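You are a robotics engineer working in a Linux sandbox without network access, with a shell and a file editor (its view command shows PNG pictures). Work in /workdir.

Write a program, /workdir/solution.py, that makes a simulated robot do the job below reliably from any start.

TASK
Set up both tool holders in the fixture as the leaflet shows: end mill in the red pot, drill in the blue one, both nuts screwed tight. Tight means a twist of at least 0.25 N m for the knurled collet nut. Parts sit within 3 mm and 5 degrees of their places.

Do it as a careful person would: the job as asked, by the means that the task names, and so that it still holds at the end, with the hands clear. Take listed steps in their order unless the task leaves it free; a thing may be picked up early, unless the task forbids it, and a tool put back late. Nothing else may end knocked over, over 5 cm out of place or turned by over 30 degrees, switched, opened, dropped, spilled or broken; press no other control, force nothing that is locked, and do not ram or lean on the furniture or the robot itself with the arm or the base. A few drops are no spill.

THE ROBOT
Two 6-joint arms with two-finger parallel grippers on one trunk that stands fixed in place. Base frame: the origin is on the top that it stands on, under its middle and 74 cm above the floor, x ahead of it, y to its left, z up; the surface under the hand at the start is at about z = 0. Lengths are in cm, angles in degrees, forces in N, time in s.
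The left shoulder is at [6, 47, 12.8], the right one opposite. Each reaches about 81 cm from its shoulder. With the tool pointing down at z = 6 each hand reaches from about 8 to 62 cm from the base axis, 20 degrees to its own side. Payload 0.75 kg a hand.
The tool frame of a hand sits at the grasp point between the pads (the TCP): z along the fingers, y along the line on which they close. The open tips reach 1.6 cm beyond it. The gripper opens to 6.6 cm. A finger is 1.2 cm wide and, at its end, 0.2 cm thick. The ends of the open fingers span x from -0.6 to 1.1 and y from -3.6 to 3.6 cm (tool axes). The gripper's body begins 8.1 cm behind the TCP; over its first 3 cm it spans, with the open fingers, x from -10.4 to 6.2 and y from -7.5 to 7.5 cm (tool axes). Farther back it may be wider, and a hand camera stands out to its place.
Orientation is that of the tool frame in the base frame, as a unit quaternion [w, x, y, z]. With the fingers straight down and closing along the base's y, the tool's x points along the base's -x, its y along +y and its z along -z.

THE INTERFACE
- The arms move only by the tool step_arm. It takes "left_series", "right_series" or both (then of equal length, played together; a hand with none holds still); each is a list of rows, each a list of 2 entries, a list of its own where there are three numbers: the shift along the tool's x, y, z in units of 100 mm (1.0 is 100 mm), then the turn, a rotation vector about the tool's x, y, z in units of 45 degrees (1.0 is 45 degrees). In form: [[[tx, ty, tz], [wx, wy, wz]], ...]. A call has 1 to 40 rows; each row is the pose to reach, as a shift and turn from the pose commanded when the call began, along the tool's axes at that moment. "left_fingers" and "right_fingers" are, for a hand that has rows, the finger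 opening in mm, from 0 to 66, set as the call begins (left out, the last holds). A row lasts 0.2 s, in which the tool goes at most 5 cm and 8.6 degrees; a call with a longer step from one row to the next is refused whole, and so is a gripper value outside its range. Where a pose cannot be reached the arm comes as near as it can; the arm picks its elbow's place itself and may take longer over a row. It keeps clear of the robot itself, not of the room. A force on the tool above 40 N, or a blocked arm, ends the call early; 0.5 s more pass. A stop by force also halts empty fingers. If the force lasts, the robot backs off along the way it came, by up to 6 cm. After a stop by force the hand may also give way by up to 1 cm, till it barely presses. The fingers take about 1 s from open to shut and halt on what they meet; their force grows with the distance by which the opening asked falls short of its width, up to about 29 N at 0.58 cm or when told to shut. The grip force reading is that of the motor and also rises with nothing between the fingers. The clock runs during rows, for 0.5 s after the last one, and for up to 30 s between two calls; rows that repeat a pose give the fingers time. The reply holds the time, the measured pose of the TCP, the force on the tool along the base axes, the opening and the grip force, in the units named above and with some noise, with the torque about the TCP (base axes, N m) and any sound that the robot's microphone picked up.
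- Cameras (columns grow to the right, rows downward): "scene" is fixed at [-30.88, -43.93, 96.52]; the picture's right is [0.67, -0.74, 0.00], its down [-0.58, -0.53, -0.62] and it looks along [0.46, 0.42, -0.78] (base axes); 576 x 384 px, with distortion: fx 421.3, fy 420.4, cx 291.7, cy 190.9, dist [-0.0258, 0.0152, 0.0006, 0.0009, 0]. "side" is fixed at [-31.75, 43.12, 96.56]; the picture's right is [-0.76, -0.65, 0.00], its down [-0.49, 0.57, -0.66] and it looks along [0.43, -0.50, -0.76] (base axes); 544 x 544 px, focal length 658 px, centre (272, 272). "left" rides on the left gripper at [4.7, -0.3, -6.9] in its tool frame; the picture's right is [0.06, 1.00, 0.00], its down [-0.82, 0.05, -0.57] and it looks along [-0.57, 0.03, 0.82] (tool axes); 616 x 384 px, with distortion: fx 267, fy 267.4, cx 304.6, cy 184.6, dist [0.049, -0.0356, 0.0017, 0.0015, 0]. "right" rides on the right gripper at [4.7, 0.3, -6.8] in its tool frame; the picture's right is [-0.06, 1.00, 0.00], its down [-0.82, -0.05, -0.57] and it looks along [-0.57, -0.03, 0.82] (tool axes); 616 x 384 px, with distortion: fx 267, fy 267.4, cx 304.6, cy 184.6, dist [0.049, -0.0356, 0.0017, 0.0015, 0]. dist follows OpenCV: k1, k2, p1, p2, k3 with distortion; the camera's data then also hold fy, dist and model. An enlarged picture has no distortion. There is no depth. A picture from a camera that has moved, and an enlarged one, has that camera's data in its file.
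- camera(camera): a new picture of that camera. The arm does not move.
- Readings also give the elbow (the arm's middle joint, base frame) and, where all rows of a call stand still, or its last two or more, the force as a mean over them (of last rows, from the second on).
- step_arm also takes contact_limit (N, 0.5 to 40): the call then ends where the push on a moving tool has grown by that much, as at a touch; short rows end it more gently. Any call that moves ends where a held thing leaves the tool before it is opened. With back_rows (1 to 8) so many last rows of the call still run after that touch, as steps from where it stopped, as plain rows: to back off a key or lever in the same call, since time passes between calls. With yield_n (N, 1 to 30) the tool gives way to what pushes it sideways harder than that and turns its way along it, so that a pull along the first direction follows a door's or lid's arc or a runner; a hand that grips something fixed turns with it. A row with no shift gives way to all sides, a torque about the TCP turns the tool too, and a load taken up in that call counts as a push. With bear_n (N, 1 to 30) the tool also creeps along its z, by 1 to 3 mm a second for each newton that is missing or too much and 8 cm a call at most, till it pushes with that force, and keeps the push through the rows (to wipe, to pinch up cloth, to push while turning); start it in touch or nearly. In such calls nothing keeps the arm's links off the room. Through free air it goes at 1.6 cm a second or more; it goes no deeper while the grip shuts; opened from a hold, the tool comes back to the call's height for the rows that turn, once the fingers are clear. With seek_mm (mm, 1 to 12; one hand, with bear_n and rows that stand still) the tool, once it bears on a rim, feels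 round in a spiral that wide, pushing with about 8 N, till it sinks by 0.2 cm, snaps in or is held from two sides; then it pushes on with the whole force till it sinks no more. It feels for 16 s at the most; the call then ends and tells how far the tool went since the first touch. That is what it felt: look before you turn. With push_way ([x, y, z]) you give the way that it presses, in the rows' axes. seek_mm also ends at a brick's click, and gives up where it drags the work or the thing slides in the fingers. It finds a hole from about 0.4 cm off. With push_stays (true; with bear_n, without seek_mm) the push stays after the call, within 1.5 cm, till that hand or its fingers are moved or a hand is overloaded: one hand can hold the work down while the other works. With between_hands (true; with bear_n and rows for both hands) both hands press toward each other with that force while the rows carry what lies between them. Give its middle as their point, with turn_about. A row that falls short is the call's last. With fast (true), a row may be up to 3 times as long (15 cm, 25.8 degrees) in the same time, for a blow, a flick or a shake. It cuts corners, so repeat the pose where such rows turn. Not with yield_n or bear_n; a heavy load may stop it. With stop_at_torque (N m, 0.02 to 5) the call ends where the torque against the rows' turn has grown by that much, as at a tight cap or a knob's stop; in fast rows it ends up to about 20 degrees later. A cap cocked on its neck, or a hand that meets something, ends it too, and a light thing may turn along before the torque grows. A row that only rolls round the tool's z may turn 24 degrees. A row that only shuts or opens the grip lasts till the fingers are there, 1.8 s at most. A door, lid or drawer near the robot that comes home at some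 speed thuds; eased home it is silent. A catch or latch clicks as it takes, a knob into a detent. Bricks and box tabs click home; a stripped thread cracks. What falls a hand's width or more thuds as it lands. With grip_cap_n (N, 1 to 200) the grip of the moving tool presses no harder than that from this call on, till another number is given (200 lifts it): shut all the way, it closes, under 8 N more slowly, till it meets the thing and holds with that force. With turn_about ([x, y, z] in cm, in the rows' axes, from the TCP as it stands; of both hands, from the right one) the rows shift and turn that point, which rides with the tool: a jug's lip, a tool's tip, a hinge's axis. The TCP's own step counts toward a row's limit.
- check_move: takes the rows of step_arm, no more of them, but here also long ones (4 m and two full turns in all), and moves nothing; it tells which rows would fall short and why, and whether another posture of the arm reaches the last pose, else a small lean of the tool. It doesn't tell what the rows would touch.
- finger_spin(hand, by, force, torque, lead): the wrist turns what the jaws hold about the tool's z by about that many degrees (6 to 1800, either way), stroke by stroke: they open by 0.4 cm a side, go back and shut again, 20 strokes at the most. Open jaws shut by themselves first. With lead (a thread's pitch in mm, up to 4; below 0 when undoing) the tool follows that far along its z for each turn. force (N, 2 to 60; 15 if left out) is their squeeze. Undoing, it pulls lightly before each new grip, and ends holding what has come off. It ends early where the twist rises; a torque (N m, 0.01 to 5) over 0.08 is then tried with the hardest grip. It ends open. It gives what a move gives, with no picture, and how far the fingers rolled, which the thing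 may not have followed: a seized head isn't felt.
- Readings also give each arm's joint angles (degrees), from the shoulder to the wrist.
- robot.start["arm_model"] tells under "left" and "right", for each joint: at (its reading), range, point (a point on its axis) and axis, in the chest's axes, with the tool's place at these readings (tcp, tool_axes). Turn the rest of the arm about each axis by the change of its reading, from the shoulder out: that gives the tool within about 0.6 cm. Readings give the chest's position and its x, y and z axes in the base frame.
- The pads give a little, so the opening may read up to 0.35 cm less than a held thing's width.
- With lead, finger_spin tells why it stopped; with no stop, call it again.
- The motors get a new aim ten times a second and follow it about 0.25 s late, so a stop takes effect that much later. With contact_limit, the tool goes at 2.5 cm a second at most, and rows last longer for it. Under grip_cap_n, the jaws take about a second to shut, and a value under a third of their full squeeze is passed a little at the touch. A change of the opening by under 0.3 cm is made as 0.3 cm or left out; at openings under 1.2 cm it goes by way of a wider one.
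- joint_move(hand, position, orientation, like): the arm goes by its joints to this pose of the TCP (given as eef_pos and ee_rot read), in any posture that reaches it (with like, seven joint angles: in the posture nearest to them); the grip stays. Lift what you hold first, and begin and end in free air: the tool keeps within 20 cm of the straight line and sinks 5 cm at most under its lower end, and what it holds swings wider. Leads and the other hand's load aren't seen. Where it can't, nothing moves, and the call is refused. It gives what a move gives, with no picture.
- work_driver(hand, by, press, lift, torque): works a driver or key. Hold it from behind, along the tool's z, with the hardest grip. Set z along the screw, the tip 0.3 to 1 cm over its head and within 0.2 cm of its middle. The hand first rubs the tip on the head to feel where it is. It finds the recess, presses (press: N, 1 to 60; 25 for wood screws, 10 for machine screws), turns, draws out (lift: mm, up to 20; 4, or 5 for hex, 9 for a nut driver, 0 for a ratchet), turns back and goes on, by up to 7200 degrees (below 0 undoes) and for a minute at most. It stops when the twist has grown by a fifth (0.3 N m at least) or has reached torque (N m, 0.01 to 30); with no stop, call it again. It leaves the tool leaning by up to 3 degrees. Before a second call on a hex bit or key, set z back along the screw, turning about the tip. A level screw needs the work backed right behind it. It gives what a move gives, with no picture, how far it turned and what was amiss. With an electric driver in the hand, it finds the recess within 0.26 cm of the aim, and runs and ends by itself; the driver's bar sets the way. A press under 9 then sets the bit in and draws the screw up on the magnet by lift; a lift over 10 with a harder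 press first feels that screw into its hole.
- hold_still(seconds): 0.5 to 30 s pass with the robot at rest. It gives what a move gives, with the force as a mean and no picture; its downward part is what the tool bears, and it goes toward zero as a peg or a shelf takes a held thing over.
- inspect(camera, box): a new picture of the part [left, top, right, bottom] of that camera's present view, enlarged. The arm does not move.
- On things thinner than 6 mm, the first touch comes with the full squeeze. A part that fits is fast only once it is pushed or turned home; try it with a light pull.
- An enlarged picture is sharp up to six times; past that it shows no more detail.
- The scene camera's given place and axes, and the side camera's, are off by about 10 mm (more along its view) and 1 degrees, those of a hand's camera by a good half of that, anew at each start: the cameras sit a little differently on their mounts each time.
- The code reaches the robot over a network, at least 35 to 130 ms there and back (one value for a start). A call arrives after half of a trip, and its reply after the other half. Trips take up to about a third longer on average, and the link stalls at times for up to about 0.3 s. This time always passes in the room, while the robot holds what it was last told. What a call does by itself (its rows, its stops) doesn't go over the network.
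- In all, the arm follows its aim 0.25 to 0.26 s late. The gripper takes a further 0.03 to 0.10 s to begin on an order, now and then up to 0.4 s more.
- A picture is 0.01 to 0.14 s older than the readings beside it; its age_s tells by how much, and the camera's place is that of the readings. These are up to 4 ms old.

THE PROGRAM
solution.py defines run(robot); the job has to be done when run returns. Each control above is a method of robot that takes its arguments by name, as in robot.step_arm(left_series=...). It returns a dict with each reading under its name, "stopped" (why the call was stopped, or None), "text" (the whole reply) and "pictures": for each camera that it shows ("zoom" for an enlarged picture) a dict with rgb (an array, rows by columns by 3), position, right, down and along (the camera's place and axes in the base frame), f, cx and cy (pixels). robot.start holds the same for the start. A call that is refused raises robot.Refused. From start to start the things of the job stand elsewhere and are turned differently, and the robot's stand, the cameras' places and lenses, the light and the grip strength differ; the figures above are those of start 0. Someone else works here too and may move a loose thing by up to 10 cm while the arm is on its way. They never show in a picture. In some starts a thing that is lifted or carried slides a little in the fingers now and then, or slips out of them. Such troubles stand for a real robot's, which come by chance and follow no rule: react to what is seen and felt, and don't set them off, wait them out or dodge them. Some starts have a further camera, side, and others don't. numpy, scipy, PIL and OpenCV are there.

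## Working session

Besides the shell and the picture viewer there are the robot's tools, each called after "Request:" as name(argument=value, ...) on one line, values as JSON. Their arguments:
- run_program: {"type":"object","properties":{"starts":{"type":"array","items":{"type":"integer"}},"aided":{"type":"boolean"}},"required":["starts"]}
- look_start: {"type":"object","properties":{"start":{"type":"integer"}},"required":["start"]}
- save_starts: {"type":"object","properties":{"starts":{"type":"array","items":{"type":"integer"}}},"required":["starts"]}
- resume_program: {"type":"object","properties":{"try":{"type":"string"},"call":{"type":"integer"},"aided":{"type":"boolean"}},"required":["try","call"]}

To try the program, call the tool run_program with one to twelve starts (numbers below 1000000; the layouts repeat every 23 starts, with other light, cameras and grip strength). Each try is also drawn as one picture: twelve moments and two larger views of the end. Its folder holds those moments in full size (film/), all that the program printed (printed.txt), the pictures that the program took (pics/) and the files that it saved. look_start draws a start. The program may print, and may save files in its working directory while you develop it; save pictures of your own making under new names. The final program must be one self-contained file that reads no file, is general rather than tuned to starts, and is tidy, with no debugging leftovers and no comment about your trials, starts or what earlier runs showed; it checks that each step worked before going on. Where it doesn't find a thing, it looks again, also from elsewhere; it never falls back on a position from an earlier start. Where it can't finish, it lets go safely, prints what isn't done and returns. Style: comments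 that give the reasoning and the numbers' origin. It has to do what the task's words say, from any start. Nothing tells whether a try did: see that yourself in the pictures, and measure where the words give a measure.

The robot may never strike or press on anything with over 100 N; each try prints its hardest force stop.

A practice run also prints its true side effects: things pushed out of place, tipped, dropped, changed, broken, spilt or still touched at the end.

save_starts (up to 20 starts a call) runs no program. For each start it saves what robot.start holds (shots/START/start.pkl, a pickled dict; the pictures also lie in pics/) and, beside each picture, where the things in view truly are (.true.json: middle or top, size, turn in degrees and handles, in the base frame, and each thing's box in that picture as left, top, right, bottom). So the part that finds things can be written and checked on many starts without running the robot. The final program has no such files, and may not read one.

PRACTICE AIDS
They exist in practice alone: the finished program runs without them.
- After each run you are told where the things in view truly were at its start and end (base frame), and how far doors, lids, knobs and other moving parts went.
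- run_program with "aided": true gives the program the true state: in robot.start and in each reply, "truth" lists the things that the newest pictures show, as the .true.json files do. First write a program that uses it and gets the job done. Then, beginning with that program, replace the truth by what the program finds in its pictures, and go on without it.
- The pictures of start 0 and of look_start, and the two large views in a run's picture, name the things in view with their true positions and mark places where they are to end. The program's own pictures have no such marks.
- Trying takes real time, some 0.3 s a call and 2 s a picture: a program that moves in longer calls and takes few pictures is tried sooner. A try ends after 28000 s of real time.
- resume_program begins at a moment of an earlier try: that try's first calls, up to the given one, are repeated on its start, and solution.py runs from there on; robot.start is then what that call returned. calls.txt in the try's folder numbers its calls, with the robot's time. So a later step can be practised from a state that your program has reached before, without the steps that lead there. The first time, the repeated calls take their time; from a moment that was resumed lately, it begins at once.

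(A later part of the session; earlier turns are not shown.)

```bash
cd /workdir; cat src/60_hands.py
```

```text
# ---------------------------------------------------------------------------------------------
# Taking parts up, carrying them and putting them down.
# ---------------------------------------------------------------------------------------------

# A way to hold a part: the height on it, its width there, how far the fingertips go past that
# point, how much less it is liked than the best way, and where across the pads it lies. Their
# middle is 0.35 cm beside the wrist's axis; a nut has to be on that axis to be spun.
# A holder is held by its flange, at its centre of mass: elsewhere its weight turns it in the pads.
Hold = namedtuple('Hold', 'height width depth cost aside', defaults=[0.35])
HOLDS = {(colour, part): holds for colour, shank in (('red', 1.2), ('blue', 0.8)) for part, holds in (
    ('holder', [Hold(8.2, 4.6, 1.0, 0), Hold(8.2, 4.6, 0.6, 1)]),
    ('collet', [Hold(2.75, 2.53, 0.5, 0)]),
    ('cutter', [Hold(3.5, shank, 0.8, 0), Hold(3.5, shank, 0.1, 1)]),
    ('nut', [Hold(1.4, 4.12, 0.9, 0, aside=0.0)]))}
# These only serve to move a part into the open.
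SPARE_HOLDS = {'holder': [Hold(5.95, 2.95, 1.2, 3), Hold(6.1, 3.0, 0.7, 4), Hold(5.5, 2.8, 0.7, 5),
                          Hold(10.3, 3.2, 0.8, 6)]}
MASSES = {'holder': 0.45, 'collet': 0.05, 'cutter': 0.05, 'nut': 0.1}  # kg, from steel's density
HOVER = 7.0  # From this far off, the fingertips clear every part by 3 cm and the camera sees it.

# The way in, as heights of a part's foot over the table: clear of all that is in the pot, just
# over its own hole, well into that hole, and where it is let go; and how exactly it is lined up.
Way = namedtuple('Way', 'over near entered home tolerance')
WAYS_IN = {'holder': Way(11.2, 11.2, 7.0, 2.9, 0.25), 'collet': Way(16.2, 15.4, 13.4, 12.7, 0.1),
           'cutter': Way(17.8, 16.5, 15.0, 13.8, 0.07), 'nut': Way(21.0, 15.5, 14.5, 14.5, 0.05)}

Grasp = namedtuple('Grasp', 'arm hold grip opening')


def pad(hold):
    """The point in the tool's frame where the pads meet the part."""
    return np.array([hold.aside, 0, 1.6 - hold.depth])


def grip_for(hold, slant, turn=0.0):
    """A part's pose in the tool's frame, pinched across its axis. At slant 0 the fingers come
    from its top end, at 90 degrees from the side; turn is about its own axis."""
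    return pose(pad(hold)) @ spin(Y, slant - np.pi) @ spin(Z, turn) @ pose(-hold.height * Z)


def about(point, turn):
    return pose(point) @ turn @ pose(-point)


class Hands(Bench):
    """grasp says how the part in the hand was taken."""
    grasp = None

    def over_pot(self, name, z):
        """The pose of a part on its pot's axis, with its lower end at the height z."""
        return self.things['fixture'].T @ pose((POT_X[name[0]], 0, z))

    # -- planning -----------------------------------------------------------------------------

    def posture(self, arm, name, hold, grip):
        """Joints that hold a part upright over its pot, from which it can go straight down into
        it, with their cost. The part may face any way. None and inf if there are none."""
        top, bottom = WAYS_IN[name[1]].over, WAYS_IN[name[1]].home
        tools = self.over_pot(name, 0) @ spin(Z, np.arange(0, 360, 5) * DEG) @ inverse(grip)
        # The first is a centimetre too high, to have some reach in hand for corrections.
        beyond, high, near, low = (arm.solve(pose(z * Z) @ tools) for z in (top + 1, top, bottom + 0.7, bottom))
        swing = np.abs(high - low).max(1)
        good = np.flatnonzero(np.isfinite(beyond + near).all(1) & (swing < 40 * DEG))
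        if not len(good):
            return None, np.inf
        gaps = arm.clearance(near[good], self.obstacles(name), hold.width + 1.0)
        # Bent wrists and elbows are the more exact, and roll joints should not be near their ends.
        cost = (0.5 * np.abs(high[good][:, [3, 5]]).sum(1) + 2 * swing[good] - 2 * np.minimum(gaps, 1.5)
                - 2 * np.minimum(high[good][:, [2, 4]], 1).sum(1) + np.where(gaps < 0.5, np.inf, 7))
        return (high[good[cost.argmin()]], cost.min()) if np.isfinite(cost.min()) else (None, np.inf)

    def grasps(self, arm, name, T, holds, slants):
        """The clear ways to pinch a part at T, best first. slants gives each slant's cost."""
        part, others = Thing(KINDS[name].solid, T), self.obstacles(name)
        turn, slant = grid(np.arange(0, 360, 6) * DEG, list(slants)).T
        options = []
        for hold in holds:
            grips = grip_for(hold, slant, turn)
            tools = T @ inverse(grips)
            # Steep fingers are safest, and those that close level lift nothing as they shut.
            cost = (hold.cost + np.tile(list(slants.values()), 60) + np.abs(arm.solve(tools)[:, 5]) / 3
                    + angle_between(tools[:, :3, 2], -Z) / (25 * DEG) + np.abs(tools[:, 2, 1]) * 4)
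            for spare, extra in ((2.0, 0), (1.2, 0.6), (0.6, 1.5)):
                options += [(cost[k] + extra, min(hold.width + spare, WIDE_OPEN), hold, grips[k])
                            for k in np.flatnonzero((tools[:, 2, 2] < -0.5) & np.isfinite(cost))]
        options.sort(key=lambda option: option[0])
        for first in range(0, len(options), 600):
            batch, found = options[first:first + 600], []
            for opening, hold in {option[1:3] for option in batch}:
                costs, grips = map(np.array, zip(*[(o[0], o[3]) for o in batch if o[1:3] == (opening, hold)]))
                low, near, high = (arm.solve(T @ inverse(grips) @ pose(-back * Z)) for back in (0, 0.8, HOVER))
                room = arm.clearance(near, others, opening)
                clear = (room > 0.2) & (np.abs(high - low).max(1) < 40 * DEG)
                for qs, things, gape, least in ((low, [], opening, min(0.12 * hold.width, 0.4)),
                                                (low, others, opening, 0.1), (high, others, opening, 1.2),
                                                (low, [part], hold.width + 0.3, 0.1)):
                    if clear.any():
                        clear[clear] = arm.clearance(qs[clear], things, gape) > least
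                costs += 4 * np.maximum(1 - room, 0)
                found += [(costs[k], Grasp(arm, hold, grips[k], opening)) for k in np.flatnonzero(clear)]
            yield from (grasp for _, grasp in sorted(found, key=lambda item: item[0])[:20])

    def lift_path(self, grasp, name, T):
        """Joint waypoints that raise a part from T till it is 1.5 cm clear of everything, or None.
        Near the wall lamp or the end of its reach, the arm may have to tilt the hand as it rises."""
        arm, others, tool = grasp.arm, self.obstacles(name), T @ inverse(grasp.grip)
        rises = np.outer(np.arange(1, 16), Z)
        skin = place(pose(rises) @ T, KINDS[name].solid.creases[::3, :3])
        gaps = np.min([thing.gap(skin.reshape(-1, 3)).reshape(len(rises), -1).min(1) for thing in others], 0)
        rises = rises[:max(3, 1 + np.argmax(np.r_[gaps[:-1] > 1.5, True]))]
        point = place(tool, pad(grasp.hold))
        sideways = np.cross(Z, unit(point - arm.shoulder[:3, 3]))
        for tilt in (0, 15, -15) if gaps[1] > 0.5 else (0,):
            turns = spin(sideways, tilt * DEG * np.linspace(0, 1, len(rises)))
            qs = arm.solve(pose(rises) @ about(point, turns) @ tool)
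            if np.isfinite(qs).all() and np.abs(np.diff(qs, axis=0)).max() < 12 * DEG:
                if (arm.clearance(qs, others, grasp.hold.width) > np.minimum(0.1 * rises[:, 2], 1)).all():
                    return qs
        return None

    def choose(self, name, T, direct):
        """The best grasp of the nearer arm that has one, for a part at T, or None.

        The part keeps its slant in the hand, so with direct the hand must be able to take on that
        slant at the pot. Under 40 degrees a finger could sink into one of a holder's slots."""
        holds = HOLDS[name] + ([] if direct else SPARE_HOLDS.get(name[1], []))
        for arm in sorted((self.left, self.right), key=lambda arm: -arm.sign * T[1, 3]):
            slants = {}
            for slant in np.arange(-120, 121, 10) * DEG:
                cost = 0 if abs(slant) > 35 * DEG or name[1] != 'holder' else np.inf
                if direct and cost == 0:
                    cost = np.inf if abs(slant) > 75 * DEG else self.slant_cost(arm, name, slant)
                if np.isfinite(cost):
                    slants[slant] = cost
            for grasp in self.grasps(arm, name, T, holds, slants) if slants else ():
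                if self.lift_path(grasp, name, T) is not None:
                    return grasp
        return None

    def slant_cost(self, arm, name, slant):
        """How awkward a slant is at the pot. Near -33 degrees the camera sees a part end on."""
        hold = HOLDS[name][0]
        cost = self.posture(arm, name, hold, grip_for(hold, slant))[1] / 2 + abs(slant) / (25 * DEG)
        return cost + 3 * max(0, 1 - abs(slant + 33 * DEG) / (30 * DEG)) + (slant > 0 and name[1] == 'holder')

    # -- taking up ----------------------------------------------------------------------------

    def confirm(self, view, name):
        """Sharpen a part's pose from a near view. False if it is no longer there."""
        thing, others = self.things[name], self.known(name)
        view.expect([TABLE] + others)
        upright = thing.T[2, 2] > 0.9999
        spread = np.diag([0.25, 0.25] + ([0.03, 0.002, 0.002, 0.2] if upright else [0.08, 0.03, 0.03, 0.04]))
        guess, score = polish(thing.solid, thing.T @ turns_of(thing.solid), [view], spread)
        fit = Fit(thing.solid, guess, [view], others, spread)
        there = fit.support > 0.4 and score > 0.2 and np.linalg.norm(fit.T[:3, 3] - thing.T[:3, 3]) < 1.0
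        if there:
            thing.T = fit.T
        return there

    def take(self, grasp, name):
        """Go to just above a part, look once more, go down, shut the fingers and lift."""
        arm, hold, thing = self.use(grasp.arm), grasp.hold, self.things[name]
        self.grasp, before, tool = grasp, thing.T, thing.T @ inverse(grasp.grip)
        self.travel(arm, arm.solve(tool @ pose(-HOVER * Z)), opening=grasp.opening)
        view = self.look(arm)
        self.views.clear()
        if not self.confirm(view, name):
            raise Stuck(f'the {describe(name)} is no longer where it was')
        # The hand follows the part's axis, but not its turn about that axis, which does not matter.
        tool = pose(thing.T[:3, 3]) @ aligning(before[:3, 2], thing.T[:3, 2]) @ pose(-before[:3, 3]) @ tool
        near = tool @ pose(-(HOVER - 1) * Z)
        self.move(arm, np.vstack([arm.line(near), arm.line(tool @ pose(-0.2 * Z), near)]), 7, free=False)
        if arm.settle(pad(hold), place(tool, pad(hold)), 0.15) > 0.3:
            raise Stuck(f'the fingers did not get down to the {describe(name)}')
        self.grip(grasp, name)
        path = self.lift_path(self.grasp, name, arm.tool @ self.held[name])
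        self.move(arm, self.lift_path(grasp, name, before) if path is None else path, 8, free=False)
        self.measure(arm, name)

    def grip(self, grasp, name):
        """Shut the fingers on the part between them."""
        arm, hold, thing = grasp.arm, grasp.hold, self.things[name]
        arm.fingers(0)
        # The pads give by up to 0.35 cm, and across its slots a flange is 0.3 cm narrower.
        if not hold.width - 0.75 < arm.opening < 2 * thing.solid.high[1] + 0.25 or arm.opening < 0.3:
            raise Stuck(f'the fingers missed the {describe(name)}')
        # The pads centre the part and square it to themselves.
        grip = inverse(arm.tool) @ thing.T
        grip = about(pad(hold), aligning(grip[:3, 2], unit(grip[:3, 2] * (1, 0, 1)))) @ grip
        grip[1, 3] = 0
        self.held[name], self.grasp = grip, grasp._replace(grip=grip)
        arm.carry(MASSES[name[1]])

    # -- in the hand --------------------------------------------------------------------------

    def measure(self, arm, name):
        """See how the part sits in the fingers. It can slide and swing between the pads only, and
        mostly does neither; so a wide search has to do clearly better than a narrow one."""
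        if arm.opening < 0.5 * self.grasp.hold.width:
            self.let_go(arm)
            raise Stuck(f'the {describe(name)} slipped out of the fingers')
        view, (solid, mark, *_) = self.look(arm), KINDS[name]
        home, hinge, others = view.tool @ self.grasp.grip, view.tool @ pose(pad(self.grasp.hold)), self.known(name)
        view.expect([TABLE] + others)
        narrow, wide = (freedom(solid, home, hinge, np.array([slide, 0.03, slide, 0.005, swing, 0.005]))
                        for slide, swing in ((0.12, 2 * DEG), (0.5, 20 * DEG)))
        trials = nudged(solid, np.resize(home @ turns_of(solid), (4000, 4, 4)), RNG.normal(size=(4000, 6)) @ wide.T)
        guess, _ = polish(solid, trials[np.argsort(-view.rate(solid, trials, 12))[:12]], [view], narrow)
        fits = [Fit(solid, T, [view], others, narrow, (6, 4, 3, 2, 2)) for T in (home, guess)]
        stayed, moved = (fit.support + view.rate(solid, fit.T[None], 3)[0] for fit in fits)
        if moved > stayed + 0.2 and name[1] != 'cutter':
            fits.pop(0)
            self.grasp = self.grasp._replace(grip=inverse(view.tool) @ fits[0].T)
        self.things[name].T, self.held[name] = fits[0].T, inverse(view.tool) @ fits[0].T
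        return view

    def let_go(self, arm):
        """Open a little first, so that a round part comes to rest between the fingers."""
        self.held.clear()
        self.views.clear()
        arm.fingers(arm.opening + 0.35)
        arm.fingers(min(self.grasp.hold.width + 1.0, WIDE_OPEN))
        arm.carry(0.0)

    def line_up(self, arm, name, z, tolerance):
        """By sight, bring the held part upright over its pot, with its foot at about this height."""
        for _ in range(4):
            anchored = self.measure(arm, name).anchored
            T, foot = self.things[name].T, self.over_pot(name, z)[:3, 3]
            if np.linalg.norm((T[:3, 3] - foot) * (1, 1, 0.7)) < 0.5 and angle_between(T[:3, 2], Z) < 1.5 * DEG:
                break
            path = arm.line(pose(foot) @ aligning(T[:3, 2], Z) @ pose(-T[:3, 3]) @ arm.tool)
            if np.isfinite(path).all():
                self.move(arm, path, 5, free=False)
        if not anchored:
            raise Stuck('the fixture is not to be seen where it was')
        if arm.settle(self.held[name][:3, 3], foot, tolerance, 0.05) > 2 * tolerance:
            raise Stuck(f'the {describe(name)} cannot be lined up')

    def lower(self, arm, by, speed=5):
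        """Go straight down (up, for less than 0). Returns how far short of that the hand stops."""
        goal = pose(-by * Z) @ arm.tool
        self.move(arm, arm.line(goal), speed, free=False)
        return arm.tool[2, 3] - goal[2, 3]

    def withdraw(self, arm, by=HOVER):
        """Back off along the fingers, as far as the arm reaches that way."""
        path = arm.line(arm.tool @ pose(-by * Z))
        self.move(arm, path[np.isfinite(path[:, 0])], 10, free=False)

    def put_down(self, arm, name):
        """Set the held part on a free piece of table, so that it is easily taken up again.

        It goes down upright or lying, as it is nearer to being; a holder or a cutter always lying."""
        solid, grip = KINDS[name].solid, self.held[name]
        T = arm.tool @ grip
        upright = abs(T[2, 2]) > 0.7 and name[1] in ('collet', 'nut')
        axis = Z * np.sign(T[2, 2]) if upright else unit(T[:3, 2] * (1, 1, 0) - 0.01 * arm.tool[:3, 2] * (1, 1, 0))
        level = aligning(T[:3, 2], axis) @ pose(-T[:3, 3]) @ T
        level = pose((solid.middle[2] if upright else solid.high[1]) * Z) @ level @ pose(-solid.middle)
        spots, yaws = some(TABLE_TOP[(np.abs(TABLE_TOP - (20, 20 * arm.sign)) < (24, 22)).all(1)], 2500), RNG.random(2500)
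        poses = pose(np.insert(spots, 2, 0, axis=1)) @ spin(Z, yaws * 2 * np.pi) @ level
        others = self.obstacles()
        axis = place(poses, np.outer(np.linspace(0, solid.high[2], 5), Z)).reshape(-1, 3)
        room = np.min([thing.gap(axis).reshape(len(poses), -1).min(1) for thing in others], 0) - solid.high[1]
        # The hand's poses for putting it there, and for taking it up again at a slant of 60 degrees.
        tools = poses @ inverse(grip)
        lying = pose(poses[:, :3, 3]) @ spin(Z, heading(poses[:, :3, 2])) @ spin(Y, np.pi / 2)
        again = tools if upright else lying @ inverse(grip_for(HOLDS[name][0], -60 * DEG, np.pi))
        # Raised by 3 cm or more, the hand should have that much room all round.
        qs = arm.solve(np.stack([pose(HOVER * Z) @ tools, pose(3 * Z) @ tools, pose(3 * Z) @ again,
                                 again @ pose(-HOVER * Z), tools, again], 1))
        cost = effort(arm.q, qs[:, 0]) - np.minimum(room, 6) + np.where(np.isfinite(qs).all((1, 2)), 0, np.nan)
        for k in np.argsort(cost)[:np.isfinite(cost).sum()]:
            if room[k] > 2 and (arm.clearance(qs[k, :4], others, WIDE_OPEN) > 2.5).all():
                self.travel(arm, qs[k, 0], 15)
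                self.measure(arm, name)
                self.set_down(arm, name, poses[k])
                return
        raise Stuck(f'there is no room to put the {describe(name)} down')

    def set_down(self, arm, name, T):
        """Lower the held part till it lies as in T. If it has swung in the fingers, the end that
        touches the table first stays there while the hand goes on along an arc."""
        thing, point = self.things[name], place(arm.tool, pad(self.grasp.hold))
        skin = place(thing.T, thing.solid.creases[:, :3])
        lowest = skin[skin[:, 2].argmin()]
        lever, height = point - lowest, place(T, self.grasp.hold.height * Z)[2]
        # Aiming 0.4 cm too low sets it down with some 4 N; dropped, it would roll away.
        heights = np.linspace(max(lever[2], height), height - 0.4, 6)
        run = np.sqrt(np.maximum(lever @ lever - heights ** 2, 0)) - np.linalg.norm(lever[:2])
        shifts = np.outer(np.maximum(run, 0), unit(lever * (1, 1, 0))) + np.outer(heights - point[2], Z)
        self.move(arm, np.vstack([arm.line(pose(shifts[0]) @ arm.tool), arm.solve(pose(shifts) @ arm.tool)]), 6, free=False)
        thing.T = pose(shifts[-1] * (1, 1, 0)) @ T
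        self.let_go(arm)
        self.withdraw(arm)

    def fetch(self, name):
        """Take a part so that it can be put in its place, if need be by way of the open table."""
        for _ in range(3):
            grasp = self.choose(name, self.things[name].T, True)
            if grasp is not None:
                self.take(grasp, name)
                return grasp.arm
            grasp = self.choose(name, self.things[name].T, False)
            if grasp is None:
                break
            self.take(grasp, name)
            self.put_down(grasp.arm, name)
            self.find(name)
        raise Stuck(f'the fingers cannot get at the {describe(name)}')
```

```bash
cd /workdir; cat src/70_job.py; cat build.py; cat dev/hooks.py dev/hooks2.py
```

```text
# ---------------------------------------------------------------------------------------------
# The job.
# ---------------------------------------------------------------------------------------------

# Heights of a part's lower end over the table when it is in place, and the highest at which it
# counts as put in: a holder may still rest on the keys, a nut on the start of its thread.
SEATS = {'holder': (1.9, 3.1), 'collet': (12.6, 12.95), 'cutter': (11.4, 12.2), 'nut': (13.8, 15.1)}
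BY_NOSE = Hold(11.9, 3.2, 1.2, 0)


class Job(Hands):
    """done lists the parts that are in place, nuts only once they are tight."""

    def __init__(self, robot):
        super().__init__(robot)
        self.done = []

    # -- checking -----------------------------------------------------------------------------

    def height(self, name):
        return self.things[name].T[2, 3]

    def inspect(self, name):
        """Look at a part's pot from two sides. True if the part stands in it, upright and low enough."""
        solid, others, (lowest, highest) = KINDS[name].solid, self.known(name), SEATS[name[1]]
        thing = self.things[name] = Thing(solid, self.over_pot(name, highest))
        if solid is HOLDER:
            views = self.look_down_on(name)
        else:
            views = [self.look_over(self.use(self.right), name, (), 30 * DEG)]
            views.append(self.look_over(self.right, name, views, 30 * DEG))
        for view in views:
            view.place()
            view.expect([TABLE] + others)
        poses = np.array([self.over_pot(name, z) for z in np.arange(lowest - 0.3, highest + 2, 0.1)])
        spread = np.diag([0.15, 0.15, 0.1, 0.03, 0.03, 0.06])
        guess, _ = polish(solid, poses[np.argsort(-rate(solid, poses, views, 5))[:4]], views, spread)
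        # A holder's slots have few edges, so each turn is given a fit of its own.
        fits = [Fit(solid, T, views, others, spread, (4, 2, 2)) for T in guess @ turns_of(solid)]
        fit = max(fits, key=lambda fit: fit.count * (fit.support - 0.35))
        thing.T = fit.T
        return (fit.support > 0.35 and agreement(solid, fit.T, views, KINDS[name].mark) > 0
                and self.height(name) < highest and angle_between(fit.T[:3, 2], Z) < 8 * DEG)

    def look_down_on(self, name):
        """Two pictures from above a pot, a quarter turn apart: one of them shows a holder's slot."""
        views, tools = [], self.turning_plan(name, BY_NOSE, np.arange(0, 360, 15) * DEG, 90 * DEG)
        for tool in tools[[0, -1]]:
            self.travel(self.right, self.right.solve(tool @ pose(-HOVER * Z)), opening=WIDE_OPEN)
            views.append(self.look(self.right))
        return views

    # -- putting parts in ---------------------------------------------------------------------

    def lower_to(self, name, z, speed):
        """Lower the held part till its foot is at z. Returns how far short of that it stops."""
        arm = self.grasp.arm
        return self.lower(arm, (arm.tool @ self.held[name])[2, 3] - z, speed)

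    def insert(self, name):
        """Carry the held part over its pot, line it up, feel whether it enters, and let it go."""
        arm, way = self.grasp.arm, WAYS_IN[name[1]]
        q = self.posture(arm, name, self.grasp.hold, self.held[name])[0]
        if q is None:
            raise Stuck(f'the {describe(name)} cannot be held over its pot')
        self.travel(arm, q, 15)
        self.line_up(arm, name, way.over, 0.25)
        if way.near < way.over:
            self.lower_to(name, way.near, 3)
            self.line_up(arm, name, way.near, way.tolerance)
        # A part that lands on the rim holds the hand up by a centimetre or more, with some 10 N.
        if self.lower_to(name, way.entered, 2) > 0.6:
            raise Stuck(f'the {describe(name)} did not go in')
        if way.home < way.entered:
            self.lower_to(name, way.home, 3)
        self.things[name].T = self.over_pot(name, way.home)
        self.let_go(arm)
        self.withdraw(arm)

    # -- turning ------------------------------------------------------------------------------

    def turning_plan(self, name, hold, ends, sweep):
        """Poses of the right hand, from above on a part in its pot, along a clockwise sweep. It
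        ends at the best of these angles to the keys."""
        arm, best = self.use(self.right), (np.inf, None)
        others = [thing for key, thing in self.things.items() if key[0] != name[0]] + ROOM
        for end in ends:
            turns = spin(Z, end + np.linspace(sweep, 0, 14))
            tools = self.over_pot(name, self.height(name)) @ turns @ inverse(grip_for(hold, 0))
            qs = arm.solve(np.concatenate([[tools[0] @ pose(-HOVER * Z)], tools]))
            if np.isfinite(qs).all() and np.abs(np.diff(qs, axis=0)).max() < 40 * DEG:
                room = arm.clearance(qs, others, WIDE_OPEN).min()
                best = min(best, (np.abs(qs[:, 5]).max() - 3 * min(room, 1.5), tools), key=lambda item: item[0])
        if best[1] is None:
            raise Stuck(f'the right hand cannot turn the {describe(name)}')
        return best[1]

    def reach_round(self, name, hold, tool):
        """Bring the right hand's open fingers down round a part in its pot."""
        arm = self.right
        self.grasp = Grasp(arm, hold, grip_for(hold, 0), min(hold.width + 1.4, WIDE_OPEN))
        self.travel(arm, arm.solve(tool @ pose(-HOVER * Z)), opening=self.grasp.opening)
        self.look(arm)
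        self.move(arm, arm.line(tool), 5, free=False)
        if arm.settle(pad(hold), place(tool, pad(hold)), 0.08) > 0.3:
            raise Stuck(f'the fingers did not get down to the {describe(name)}')

    def seat_holder(self, name):
        """Lift a holder off the keys, turn its slots over them and set it down.

        The slots have 1 mm of play, the taper on the keys 2.5 mm: merely twisted, a holder catches
        on one key and wedges. So the pads close across the slots and centre it."""
        arm, thing = self.right, self.things[name]
        off = wrap(heading((inverse(self.over_pot(name, 0)) @ thing.T)[:3, 0]), np.pi)
        tools = self.turning_plan(name, BY_NOSE, (0, np.pi), off)
        self.reach_round(name, BY_NOSE, tools[0])
        self.grip(self.grasp, name)
        self.move(arm, arm.solve(pose(0.7 * Z) @ np.concatenate([tools[:1], tools])), 5, free=False)
        view = self.look(arm)
        hinge = view.tool @ pose(pad(BY_NOSE))
        spread = freedom(HOLDER, thing.T, hinge, np.array([0.15, 0.03, 0.15, 0.01, 3 * DEG, 3 * DEG]))
        T = Fit(HOLDER, thing.T, [view], self.known(name), spread).T
        self.held[name] = inverse(view.tool) @ T
        arm.nudge(np.eye(6)[5] * wrap(heading((inverse(self.over_pot(name, 0)) @ T)[:3, 0]), np.pi))
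        self.lower_to(name, 3.1, 2)
        slots = 7.3  # Their lower end, over the holder's foot.
        arm.settle(place(self.held[name], slots * Z), self.over_pot(name, 3.1 + slots)[:3, 3], 0.04, 0.05)
        # If it lands on the keys after all, small twists to and fro find the slots.
        if self.lower_to(name, SEATS['holder'][0] - 0.1, 2) > 0.5:
            for turn in (5, -10, 13, -16, 8):
                arm.send(arm.aim + np.outer(np.linspace(0, turn * DEG, abs(turn) // 2 + 2), np.eye(6)[5]))
                if (arm.tool @ self.held[name])[2, 3] < 2.2:
                    break
        self.let_go(arm)
        self.withdraw(arm)

    def tighten(self, name):
        """Screw a nut down its thread, which has a pitch of 1.5 mm, till it is tight."""
        arm, hold = self.right, HOLDS[name][0]
        self.reach_round(name, hold, self.turning_plan(name, hold, np.arange(0, 360, 15) * DEG, 200 * DEG)[0])
        for _ in range(5):
            arm.spin(1800, 0.45)
            if arm.reply['stopped']:
                break
        self.withdraw(arm)

    # -- keeping on ---------------------------------------------------------------------------

    def recover(self, name, again):
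        """Get clear after a step has failed. What is still held is lifted and looked at, and put
        down to be taken anew if this grasp has failed before (again)."""
        arm = self.active
        if self.held:
            arm.fingers(0)
            self.things[name].T = arm.tool @ self.held[name]
            path = self.lift_path(self.grasp._replace(grip=self.held[name]), name, self.things[name].T)
            if arm.opening > 0.5 * self.grasp.hold.width and path is not None:
                self.move(arm, path, 5, free=False)
            self.measure(arm, name)
            if again:
                self.put_down(arm, name)
        elif self.grasp and arm.clearance(arm.q[None], self.known())[0] < 1.5:
            arm.fingers(max(self.grasp.opening, arm.opening))
            self.withdraw(arm)

    def advance(self, name, sure):
        """Take the next step with a part. sure: it is known to be where it was last seen."""
        if name not in self.held:
            near = name in self.things and np.linalg.norm(
                (self.things[name].middle - self.over_pot(name, 0)[:3, 3])[:2]) < 4
            if near and self.inspect(name):
                if name[1] == 'holder' and self.height(name) > 2.2:
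                    return self.seat_holder(name)
                if name[1] == 'nut' and name not in self.spun:
                    self.spun.append(name)
                    return self.tighten(name)
                return self.done.append(name)
            if near or not sure or name not in self.things:
                self.find(name)
            self.fetch(name)
        return self.insert(name)

    def install(self, name):
        """Keep on with a part till it is seen to be in place, or seems beyond saving."""
        failed, grasps = False, []
        for _ in range(12):
            try:
                if failed:
                    self.recover(name, sum(grasp is self.grasp for grasp in grasps) > 1)
                self.advance(name, not failed)
                failed = False
            except Lost as trouble:
                print(trouble)
                return
            except Stuck as trouble:
                print(trouble)
                failed = True
                grasps.append(self.grasp)
            if name in self.done:
                return
    spun = []
import sys,glob
src='\n\n'.join(open(f).read().rstrip('\n')+'\n' for f in sorted(glob.glob('/workdir/src/*.py')))
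open('/workdir/dev/sol.py','w').write(src)
extra=sys.argv[1:] 
if extra==['lib']: sys.exit()
if extra!=['final']:
    for f in ['dev/hooks.py','dev/hooks2.py']+extra: src+='\n\n'+open('/workdir/'+f).read()
open('/workdir/solution.py','w').write(src)
print(len(src.splitlines()),'lines')
# ===== dev hooks (not in the final program) =====
import pickle as _pk, time as _tm, traceback as _tb
np.set_printoptions(precision=2, suppress=True, linewidth=200)
_LOG = open('log.txt', 'w')
_STATE = dict(t=0.0, n=0, views=[], calls=[], truth={}, bench=None, npic=0)
import builtins; _print = builtins.print
def log(*a):
    _print(f"[{_STATE['n']:3d} {_STATE['t']:6.1f} c{_tm.process_time():5.0f}]", *a, file=_LOG, flush=True)
class _Spy:
    def __init__(s, r):
        s.r = r; s.start = r.start; s.Refused = r.Refused; s.note(r.start)
    def note(s, r):
        _STATE['t'] = r.get('time', _STATE['t'])
        _STATE['last_truth'] = r.get('truth')
    def __getattr__(s, name):
        def call(**kw):
            r = getattr(s.r, name)(**kw); _STATE['n'] += 1; s.note(r)
            _STATE['calls'].append((name, kw, {k: v for k, v in r.items() if k != 'pictures'}))
            extra = [l for l in r['text'].split('\n') if any(w in l for w in ('leant', 'out of reach', 'sound', 'heard', 'thud', 'click', 'crack'))]
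            if r.get('stopped') or extra: log('!!', name, r.get('stopped'), extra)
            if _STATE['t'] > _STATE.get('limit', 1500): raise TimeoutError('dev limit')
            return r
        return call
_vinit = View.__init__
def _view_init(s, picture, arm):
    _vinit(s, picture, arm); s.anchored = False
    s.rec = dict(n=_STATE['n'], side=arm.side, q=arm.q, opening=arm.opening, load=arm.load, meta={k: v for k, v in picture.items() if k != 'rgb'},
                 png=cv2.imencode('.jpg', picture['rgb'], [1, 98, cv2.IMWRITE_JPEG_SAMPLING_FACTOR, cv2.IMWRITE_JPEG_SAMPLING_FACTOR_444])[1], truth=_STATE.get('last_truth'))
    _STATE['views'].append(s.rec)
View.__init__ = _view_init
_vplace = View.place
def _snap(b):
    return {k: t.T.copy() for k, t in b.things.items()}
_look = Bench.look
def _bench_look(s, arm, *a, **k):
    v = _look(s, arm, *a, **k)
    v.rec.update(terms=arm.terms.copy(), seat=arm.seat, mount=arm.mount, things=_snap(s), anchored=v.anchored, table=arm.table_colour)
    log('look', len(_STATE['views']) - 1, arm.side, 'tcp', v.tool[:3, 3], 'q', (arm.q / DEG).round(), 'anch', v.anchored, _STATE.get('fit'))
    return v
Bench.look = _bench_look
_finit = Fit.__init__
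def _fit_init(s, solid, guess, *a, **k):
    _finit(s, solid, guess, *a, **k)
    _STATE['fit'] = (round(float(s.support), 2), s.count, round(float(np.linalg.norm(place(s.T, solid.middle) - place(guess, solid.middle))), 2))
Fit.__init__ = _fit_init
_binit = Bench.__init__
def _bench_init(s, robot):
    _STATE['bench'] = s; _binit(s, robot)
Bench.__init__ = _bench_init
def _save():
    b = _STATE['bench']
    _pk.dump(dict(views=_STATE['views'], calls=_STATE['calls'], things=_snap(b), arms={a.side: dict(terms=a.terms, seat=a.seat, mount=a.mount, table=a.table_colour, sightings=a.sightings) for a in (b.left, b.right)}), open('rec.pkl', 'wb'))
def wrap_run(f):
    def run(robot):
        try: f(_Spy(robot))
        except Exception:
            log(_tb.format_exc()); _print(_tb.format_exc()[-120:])
        finally: _save()
    return run
_spot = Bench.spot
def _bench_spot(s, name, *a):
    _STATE['fit'] = None; T, sure = _spot(s, name, *a)
    log('spot', name, sure, None if T is None else (place(T, KINDS[name].solid.middle), round(angle_between(T[:3, 2], Z) / DEG)), _STATE.get('fit'))
    return T, sure
Bench.spot = _bench_spot
if 'run' in globals(): run = wrap_run(run)
def _P(T): return f'{T[:3,3]} tilt {angle_between(T[:3,2],Z)/DEG:.1f}'
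def _trace(cls, name, show):
    f = getattr(cls, name)
    def g(s, *a, **k):
        r = f(s, *a, **k)
        try: log(name, show(s, r, *a, **k))
        except Exception as e: log(name, 'show failed', repr(e))
        return r
    setattr(cls, name, g)
def _grip(g): return f'foot {g[:3,3]} slant {np.arctan2(-g[0,2],-g[2,2])/DEG:.1f} side {np.arcsin(g[1,2])/DEG:.1f}'
_trace(Hands, 'choose', lambda s, g, n, T, d: f'{n} {d} ' + ('None' if g is None else f'{g.arm.side} {tuple(g.hold)[:3]} open {g.opening:.1f} {_grip(g.grip)}'))
_trace(Hands, 'confirm', lambda s, r, v, n: f"{r} {_P(s.things[n].T)} {_STATE['fit']}")
_trace(Hands, 'measure', lambda s, r, a, n, *x: f"{_grip(s.held[n])} | {_P(s.things[n].T)} {_STATE['fit']} w {a.opening}")
_trace(Hands, 'lower', lambda s, r, a, by, *x: f"{by:.2f} short {r:.2f} tcp {a.tool[:3,3]} F {a.reply[a.side+'_ft_force']}")
_trace(Arm, 'settle', lambda a, r, p, t, *x: f"{r:.2f} miss {t-place(a.tool,p)} n {_STATE.pop('nudges',0)}")
_trace(Arm, 'nudge', lambda a, r, by: (_STATE.update(nudges=_STATE.get('nudges',0)+1), f'  go by {by/DEG} way {a.way} tcp {a.tool[:3,3]}')[1])
_trace(Bench, 'shift_fixture', lambda s, r, T: f'{T[:2,3]} {heading(T[:3,0])/DEG:.1f}')
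_trace(Arm, 'fingers', lambda a, r, *x: f"{x} -> {a.opening} {a.squeeze} z {a.tool[2,3]:.2f}")
def _truth_in(s, n):
    tr = _STATE['views'][-1]['truth']
    if not tr: return ''
    w = {'holder': 'holder', 'collet': n[0] + ' collet', 'cutter': {'red': 'mill', 'blue': 'drill'}[n[0]], 'nut': 'nut'}[n[1]]
    fx = [t for t in tr if 'fixture' in t['name']]; c = [t for t in tr if w in t['name']]
    if not c or not fx: return 'not in truth'
    p = place(pose(fx[0]['centre']) @ spin(Z, fx[0]['yaw'] * DEG), (POT_X[n[0]], 0, 0)); p = s.over_pot(n, 0)[:3, 3]
    t = min(c, key=lambda t: np.linalg.norm(np.array(t['centre'][:2]) - p[:2]))
    return f"TRUE foot {t['centre'][2] - KINDS[n].solid.middle[2]:.1f} off {np.linalg.norm(np.array(t['centre'][:2]) - p[:2]):.1f} tilt {t['tilt']} yaw {wrap(t['yaw'] - fx[0]['yaw'], 180):.0f} fix {fx[0]['centre'][:2]} {fx[0]['yaw']}"
_agree = agreement
def agreement(*a):
    _STATE['agree'] = _agree(*a); return _STATE['agree']
def _insp(s, r, n):
    T = inverse(s.over_pot(n, 0)) @ s.things[n].T
    return f"{n} {r} {_P(T)} yaw {wrap(heading(T[:3,0]),np.pi)/DEG:.0f} {_STATE['fit']} ag {_STATE.pop('agree', 9):.2f} {_truth_in(s, n)}"
_trace(Job, 'inspect', _insp)
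_trace(Arm, 'roll', lambda a, r, an, *x, **k: f"{an/DEG:.0f} twist {r:.2f} lag {(a.aim[5]-a.q[5])/DEG:.1f} tcp {a.tool[:3,3]} roll {a.q[5]/DEG:.0f} w {a.opening} {a.squeeze} F {np.array(a.reply[a.side+'_ft_force']).round()}")
def print(*a):
    log('PRINT', *a)
    if _STATE.get('echo'): _print(*a)
_follow = Arm.follow
def _arm_follow(s, path, speed=20.0, free=True, **k):
    r = _follow(s, path, speed, free, **k); e = s.tool[:3, 3] - s.tool_at(np.asarray(path)[-1], s.load)[:3, 3]
    log('  go', s.side[0], 'v', speed, 'tcp', s.tool[:3, 3], 'err', e, 'dq', (s.q - np.asarray(path)[-1]) / DEG, 'F', np.array(s.reply[s.side + '_ft_force']).round(), 'M', s.reply[s.side + '_moment'][2])
    return r
Arm.follow = _arm_follow
def _after(cls, name):
    f = getattr(cls, name)
    def g(s, *a, **k):
        r = f(s, *a, **k); _STATE['views'][-1]['after'] = _snap(s); return r
    setattr(cls, name, g)
for _n in ('confirm', 'measure', 'inspect'): _after(Job, _n)
def checkpoint(b, label):
    arms = {a.side: {k: v for k, v in a.__dict__.items() if k not in ('robot', 'first_view')} for a in (b.left, b.right)}
    for d in arms.values(): d['reply'] = {k: v for k, v in d['reply'].items() if k != 'pictures'}
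    _pk.dump(dict(arms=arms, things=_snap(b), held=b.held, n=_STATE['n'], active=b.active.side, first={r['side']: r for r in _STATE['views'][:2]},
                  grasp=b.grasp and b.grasp._replace(arm=b.grasp.arm.side)._asdict() | dict(hold=tuple(b.grasp.hold))), open(f'cp_{label}.pkl', 'wb'))
    log('CHECKPOINT', label, 'call', _STATE['n'])
def restore(robot, run, label):
    C = _pk.load(open(f'/workdir/runs/{run}/cp_{label}.pkl', 'rb'))
    pics = {k: dict(r['meta'], rgb=cv2.imdecode(r['png'], 1)) for k, r in C['first'].items()}
    robot.start = dict(robot.start, pictures=pics); b = Job(robot); _STATE['n'] = C['n']
    for a in (b.left, b.right): a.__dict__.update(C['arms'][a.side]); a.first_view.__dict__.pop('cover', None)
    b.things = {k: Thing(FIXTURE if k == 'fixture' else KINDS[k].solid, T) for k, T in C['things'].items()}
    b.held, b.active = C['held'], getattr(b, C['active'])
    if C['grasp']: g = C['grasp']; b.grasp = Grasp(getattr(b, g['arm']), Hold(*g['hold']), g['grip'], g['opening'])
    return b
def truth_of(word):
    return [(np.array(t['centre']), t['tilt'], t['yaw']) for t in _STATE['views'][-1]['truth'] or () if word in t['name']]
```

```bash
cd /workdir; cat dev/t27.py; echo ------; cat dev/x_nut.py; echo ------; cat dev/ed.py dev/lg.sh dev/util.py; ls dev runs
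```

```text
from t26 import *
import t26
def merit(v,solid,fit,n0,c0):
    return overlap(v,solid,fit.T)[0]/n0, fit.count*(fit.support-.3)/c0
def cands(v,others,name,hold,grip,K=4):
    solid=KINDS[name].solid; home=v.tool@grip; v.hinge=v.tool@pose(pad(hold))
    across,along,swing=grid(np.linspace(-.4,.4,5),np.linspace(-1,1,21),np.arange(-90,91,3)*DEG).T
    grips=about(pad(hold),spin(Y,swing))@grip@pose(np.outer(along,Z)+np.outer(across,np.cross(grip[1,:3],Z)))
    poses=v.tool@grips
    col=v.rate(solid,poses); both=v.rate(solid,poses,6); edge=2*both-v.rate(solid,poses)
    pen=PA*(across/.4)**2+PB*np.abs(along)+PC*np.abs(swing)
    s=WC*col+edge-pen; picks=[]
    for _ in range(K):
        k=s.argmax(); picks.append(k); s=np.where((np.abs(swing-swing[k])<4*DEG)&(np.abs(along-along[k])<.15),-9,s)
    out=[]
    for T,p in [(home,0)]+[(poses[k],pen[k]) for k in picks]:
        f=Fit(solid,T,[v],others,freedom(solid,T,v.hinge,np.array([.1,.03,.1,.005,1.5*DEG,.005])),(4,3,2,2)); f.pen=p; out.append(f)
    return out
PA,PB,PC,WC=.15,.05,.2,1.0
if __name__=='__main__':
  for part in sys.argv[1].split(','):
    rows=[]
    for d in cases(part,int(sys.argv[2])):
        v,others=setup(d); hold=Hold(*d['hold'],0,0 if part=='nut' else .35); solid=KINDS[d['name']].solid
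        for lab,(sl,sw) in dict(none=(rng.normal()*.05,rng.normal()),slide=(rng.choice([-.35,.35]),0),swing=(0,rng.choice([-9,9])),big=(.3,rng.choice([-31,31]))).items():
            fits=cands(v,others,d['name'],hold,perturb(d['grip'],hold,sl,sw))
            o=[overlap(v,solid,f.T) for f in fits]
            rows.append(dict(lab=lab,id=(d['run'],d['k']),e=[err(v,d['name'],f.T,d['grip']) for f in fits],sup=[f.support for f in fits],cnt=[f.count for f in fits],ov=o,pen=[f.pen for f in fits],rate=[v.rate(solid,f.T[None],3)[0] for f in fits]))
    pickle.dump(rows,open(f'/tmp/rows_{part}.pkl','wb'))
------
def tr(b,y=None):
    b.right.robot.camera(camera='scene'); t=_STATE['last_truth']
    log('TRUTH',[(x['name'].split()[-1],x['centre'],x['tilt'],x['yaw']) for x in t if 'fixture' in x['name'] or ('nut' in x['name'] or 'holder' in x['name']) and x['centre'][1]>-4])
def probe(b,steps,by,limit):
    a=b.right
    for k in range(steps):
        tw=a.roll(by*DEG)
        if k%3==2: tr(b)
        if tw>limit: break
    tr(b)
def strokes(b,n,force):
    a=b.right; hold=Hold(1.0,4.12,1.2,0,0.0); sweep=280*DEG
    tools=b.turning_plan(n,hold,np.arange(0,360,15)*DEG,300*DEG)
    b.reach_round(n,hold,tools[0]); tr(b)
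    for k in range(8):
        a.fingers(0,force); tw=a.roll(sweep); tr(b)
        a.roll(-sweep,wait=3,opening=5.2)
        b.move(a,a.line(pose(-min(.12*(k+1),.7)*Z)@tools[0]),3,free=False)
    for force in (7,12,200):
        log('FORCE',force); a.fingers(0,force); probe(b,9,2,.5); a.fingers(5.2)
    log('PRESS'); a.fingers(0); b.lower(a,1.5); probe(b,12,2,.8); b.lower(a,-1.5)
    a.fingers(5.4); b.withdraw(a); b.look(a,True); b.inspect(n); tr(b)
@wrap_run
def run(robot):
    _STATE['limit']=2000
    b=restore(robot,'023_start13','spin'); b.look(b.right)
    strokes(b,('red','nut'),3)
------
def _path(p): return '/workdir/'+p if '/' in p else f'/workdir/src/{p}.py'
def edit(p,*pairs):
    p=_path(p); s=open(p).read()
    for a,b in zip(pairs[::2],pairs[1::2]):
        assert s.count(a)==1,(s.count(a),a)
        s=s.replace(a,b)
    open(p,'w').write(s)
def between(p,a,b,new):
    p=_path(p); s=open(p).read(); i=s.index(a); j=s.index(b,i) if b else len(s)
    open(p,'w').write(s[:i]+new+s[j:])
#!/bin/bash
# lg.sh RUN [pattern-to-drop]
grep -v -E "${2:-  go |\] look |\] spot }" /workdir/runs/$1/log.txt | sed -E 's/ c +[0-9]+\]/]/; s/  +/ /g; s/\[ /[/g; s/\(.red., .(\w+).\)/R\1/; s/\(.blue., .(\w+).\)/B\1/' | cut -c1-${3:-170}
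import sys,time,pickle,glob,json,os; sys.path[:0]=['/workdir/dev','/workdir']
import sol; from sol import *
from mont import mont
np.set_printoptions(precision=2,suppress=True,linewidth=190)
def pic(path):
    j=json.load(open(path[:-4]+'.json')); j['rgb']=cv2.imread(path)[...,::-1]; return j
def draw(v,items,scale=1.5,others=None,text=''):
    im=cv2.resize((255*(v.rgb[...,::-1]/255.)**0.7).astype(np.uint8),None,fx=scale,fy=scale,interpolation=cv2.INTER_CUBIC)
    for k,(solid,T) in enumerate(items):
        rows=solid.outline(place(inverse(T),v.eye)); W=place(T,rows[:,:3]); L=place(inverse(v.T),W); ok=v.shows(L)
        for s2,T2 in items:
            if T2 is not T: ok[ok]=~Thing(s2,T2).hides(v.eye,W[ok])
        for u in (v.project(L[ok])+.5)*scale-.5: cv2.circle(im,tuple((u*16).round().astype(int).tolist()),12,[(0,255,255),(255,0,255),(255,255,0),(0,128,255)][k%4],-1,cv2.LINE_AA,4)
    cv2.putText(im,text,(4,16),0,.55,(255,255,255),1,cv2.LINE_AA)
    return im
class Stub:
    def __init__(s,start): s.start=start
    def camera(s,camera): return dict(pictures={camera:s.next})
def start_of(run):
    return pickle.load(open('/workdir/shots/%d/start.pkl'%int(run.split('start')[1]),'rb'))
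def load(run):
    """views of a dev run, with the calibration that the run ended with"""
    R=pickle.load(open(f'/workdir/runs/{run}/rec.pkl','rb')); V=[]; b=None
    for r in R['views']:
        p=dict(r['meta']); p['rgb']=cv2.imdecode(r['png'],1); r['pic']=p
    st=dict([c[2] for c in R['calls'] if 'left_joint angles' in c[2]][0]); st['pictures']={r['side']:r['pic'] for r in R['views'][:2]}
    b=Bench(Stub(st))
    for a in (b.left,b.right):
        A=R['arms'][a.side]; a.terms,a.seat,a.mount,a.table_colour,a.sightings=A['terms'],A['seat'],A['mount'],A['table'],A['sightings']
    return b,R
def view(b,r,then=False):
    a=getattr(b,r['side']); a.q,a.opening,a.load=r['q'],r['opening'],r['load']
    if then and 'terms' in r: a.terms,a.mount,a.seat=r['terms'],r['mount'],r['seat']
    v=View(r['pic'],a); v.rec=r; return v
def state(run,k,cls=None,back=14):
    """the bench as it was just after view k"""
    b,R=load(run); h=(cls or Hands)(b.left.robot); h.left,h.right=b.left,b.right
    for r in R['views'][2:k+1]:
        a=getattr(h,r['side'])
        if 'terms' in r: a.terms,a.mount,a.seat=r['terms'],r['mount'],r['seat']
        a.q,a.opening,a.load=r['q'],r['opening'],r['load']
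    r=R['views'][k]
    h.things={n:Thing(FIXTURE if n=='fixture' else KINDS[n].solid,T) for n,T in r['things'].items()}
    h.views=[view(h,x) for x in R['views'][max(2,k+1-back):k+1]]
    for a in (h.left,h.right): a.first_view.place()
    return h,R
def show(run,ks,names=None,scale=1.0,cols=2,crop=None,nxt=0):
    """views ks of a run, with the things as known just after (nxt=1: as known at the next look)"""
    b,R=load(run); ims=[]
    for k in ks:
        r=R['views'][k]; v=view(b,r,True); Ts=r.get('after',r['things'])
        items=[(FIXTURE if n=='fixture' else KINDS[n].solid,T) for n,T in Ts.items() if names is None and not isinstance(n,str) or names and (n in names or n[1] in names)]
        im=draw(v,items,scale,text=f'{run} {k}')
        if crop: im=im[int(crop[1]*scale):int(crop[3]*scale),int(crop[0]*scale):int(crop[2]*scale)]
        ims.append(im)
    ims+=[ims[0]*0]*(-len(ims)%cols)
    return np.vstack([np.hstack(ims[i:i+cols]) for i in range(0,len(ims),cols)])
dev:
data.py
ed.py
fake.py
hooks.py
hooks2.py
inhand.pkl
lead.py
lg.sh
nud.py
scenes.py
shape.py
sol.py
t0.py
t1.py
t10.py
t11.py
t12.py
t13.py
t14.py
t15.py
t16.py
t17.py
t18.py
t19.py
t2.py
t20.py
t21.py
t22.py
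t23.py
t24.py
t25.py
t26.py
t27.py
t28.py
t29.py
t3.py
t30.py
t4.py
t5.py
t6.py
t7.py
t8.py
t9.py
things_010_start0.pkl
things_010_start11.pkl
things_010_start14.pkl
things_010_start15.pkl
things_010_start19.pkl
things_010_start3.pkl
things_010_start4.pkl
things_010_start6.pkl
things_010_start7.pkl
things_010_start8.pkl
util.py
x_all.py
x_hold.py
x_nut.py
x_survey.py
x_turn.py
x_zoom.py

runs:
002_start0
003_start0
004_start2
005_start0
005_start2
005_start7
006_start17
007_start0
007_start7
008_start0
008_start11
008_start7
009_start0
009_start7
010_start0
010_start11
010_start14
010_start15
010_start16
010_start19
010_start2
010_start3
010_start4
010_start6
010_start7
010_start8
011_start11
011_start14
011_start3
012_start1
012_start10
012_start12
012_start13
012_start15
012_start16
012_start18
012_start2
012_start5
012_start6
012_start8
012_start9
013_start1
013_start6
013_start7
014_start1
014_start11
014_start14
014_start3
014_start6
014_start9
015_start1
015_start11
015_start13
015_start16
015_start3
015_start6
016_start13
017_start13
018_start13
019_start13
020_start13
021_start13
022_start13
023_start13
024_start13
```

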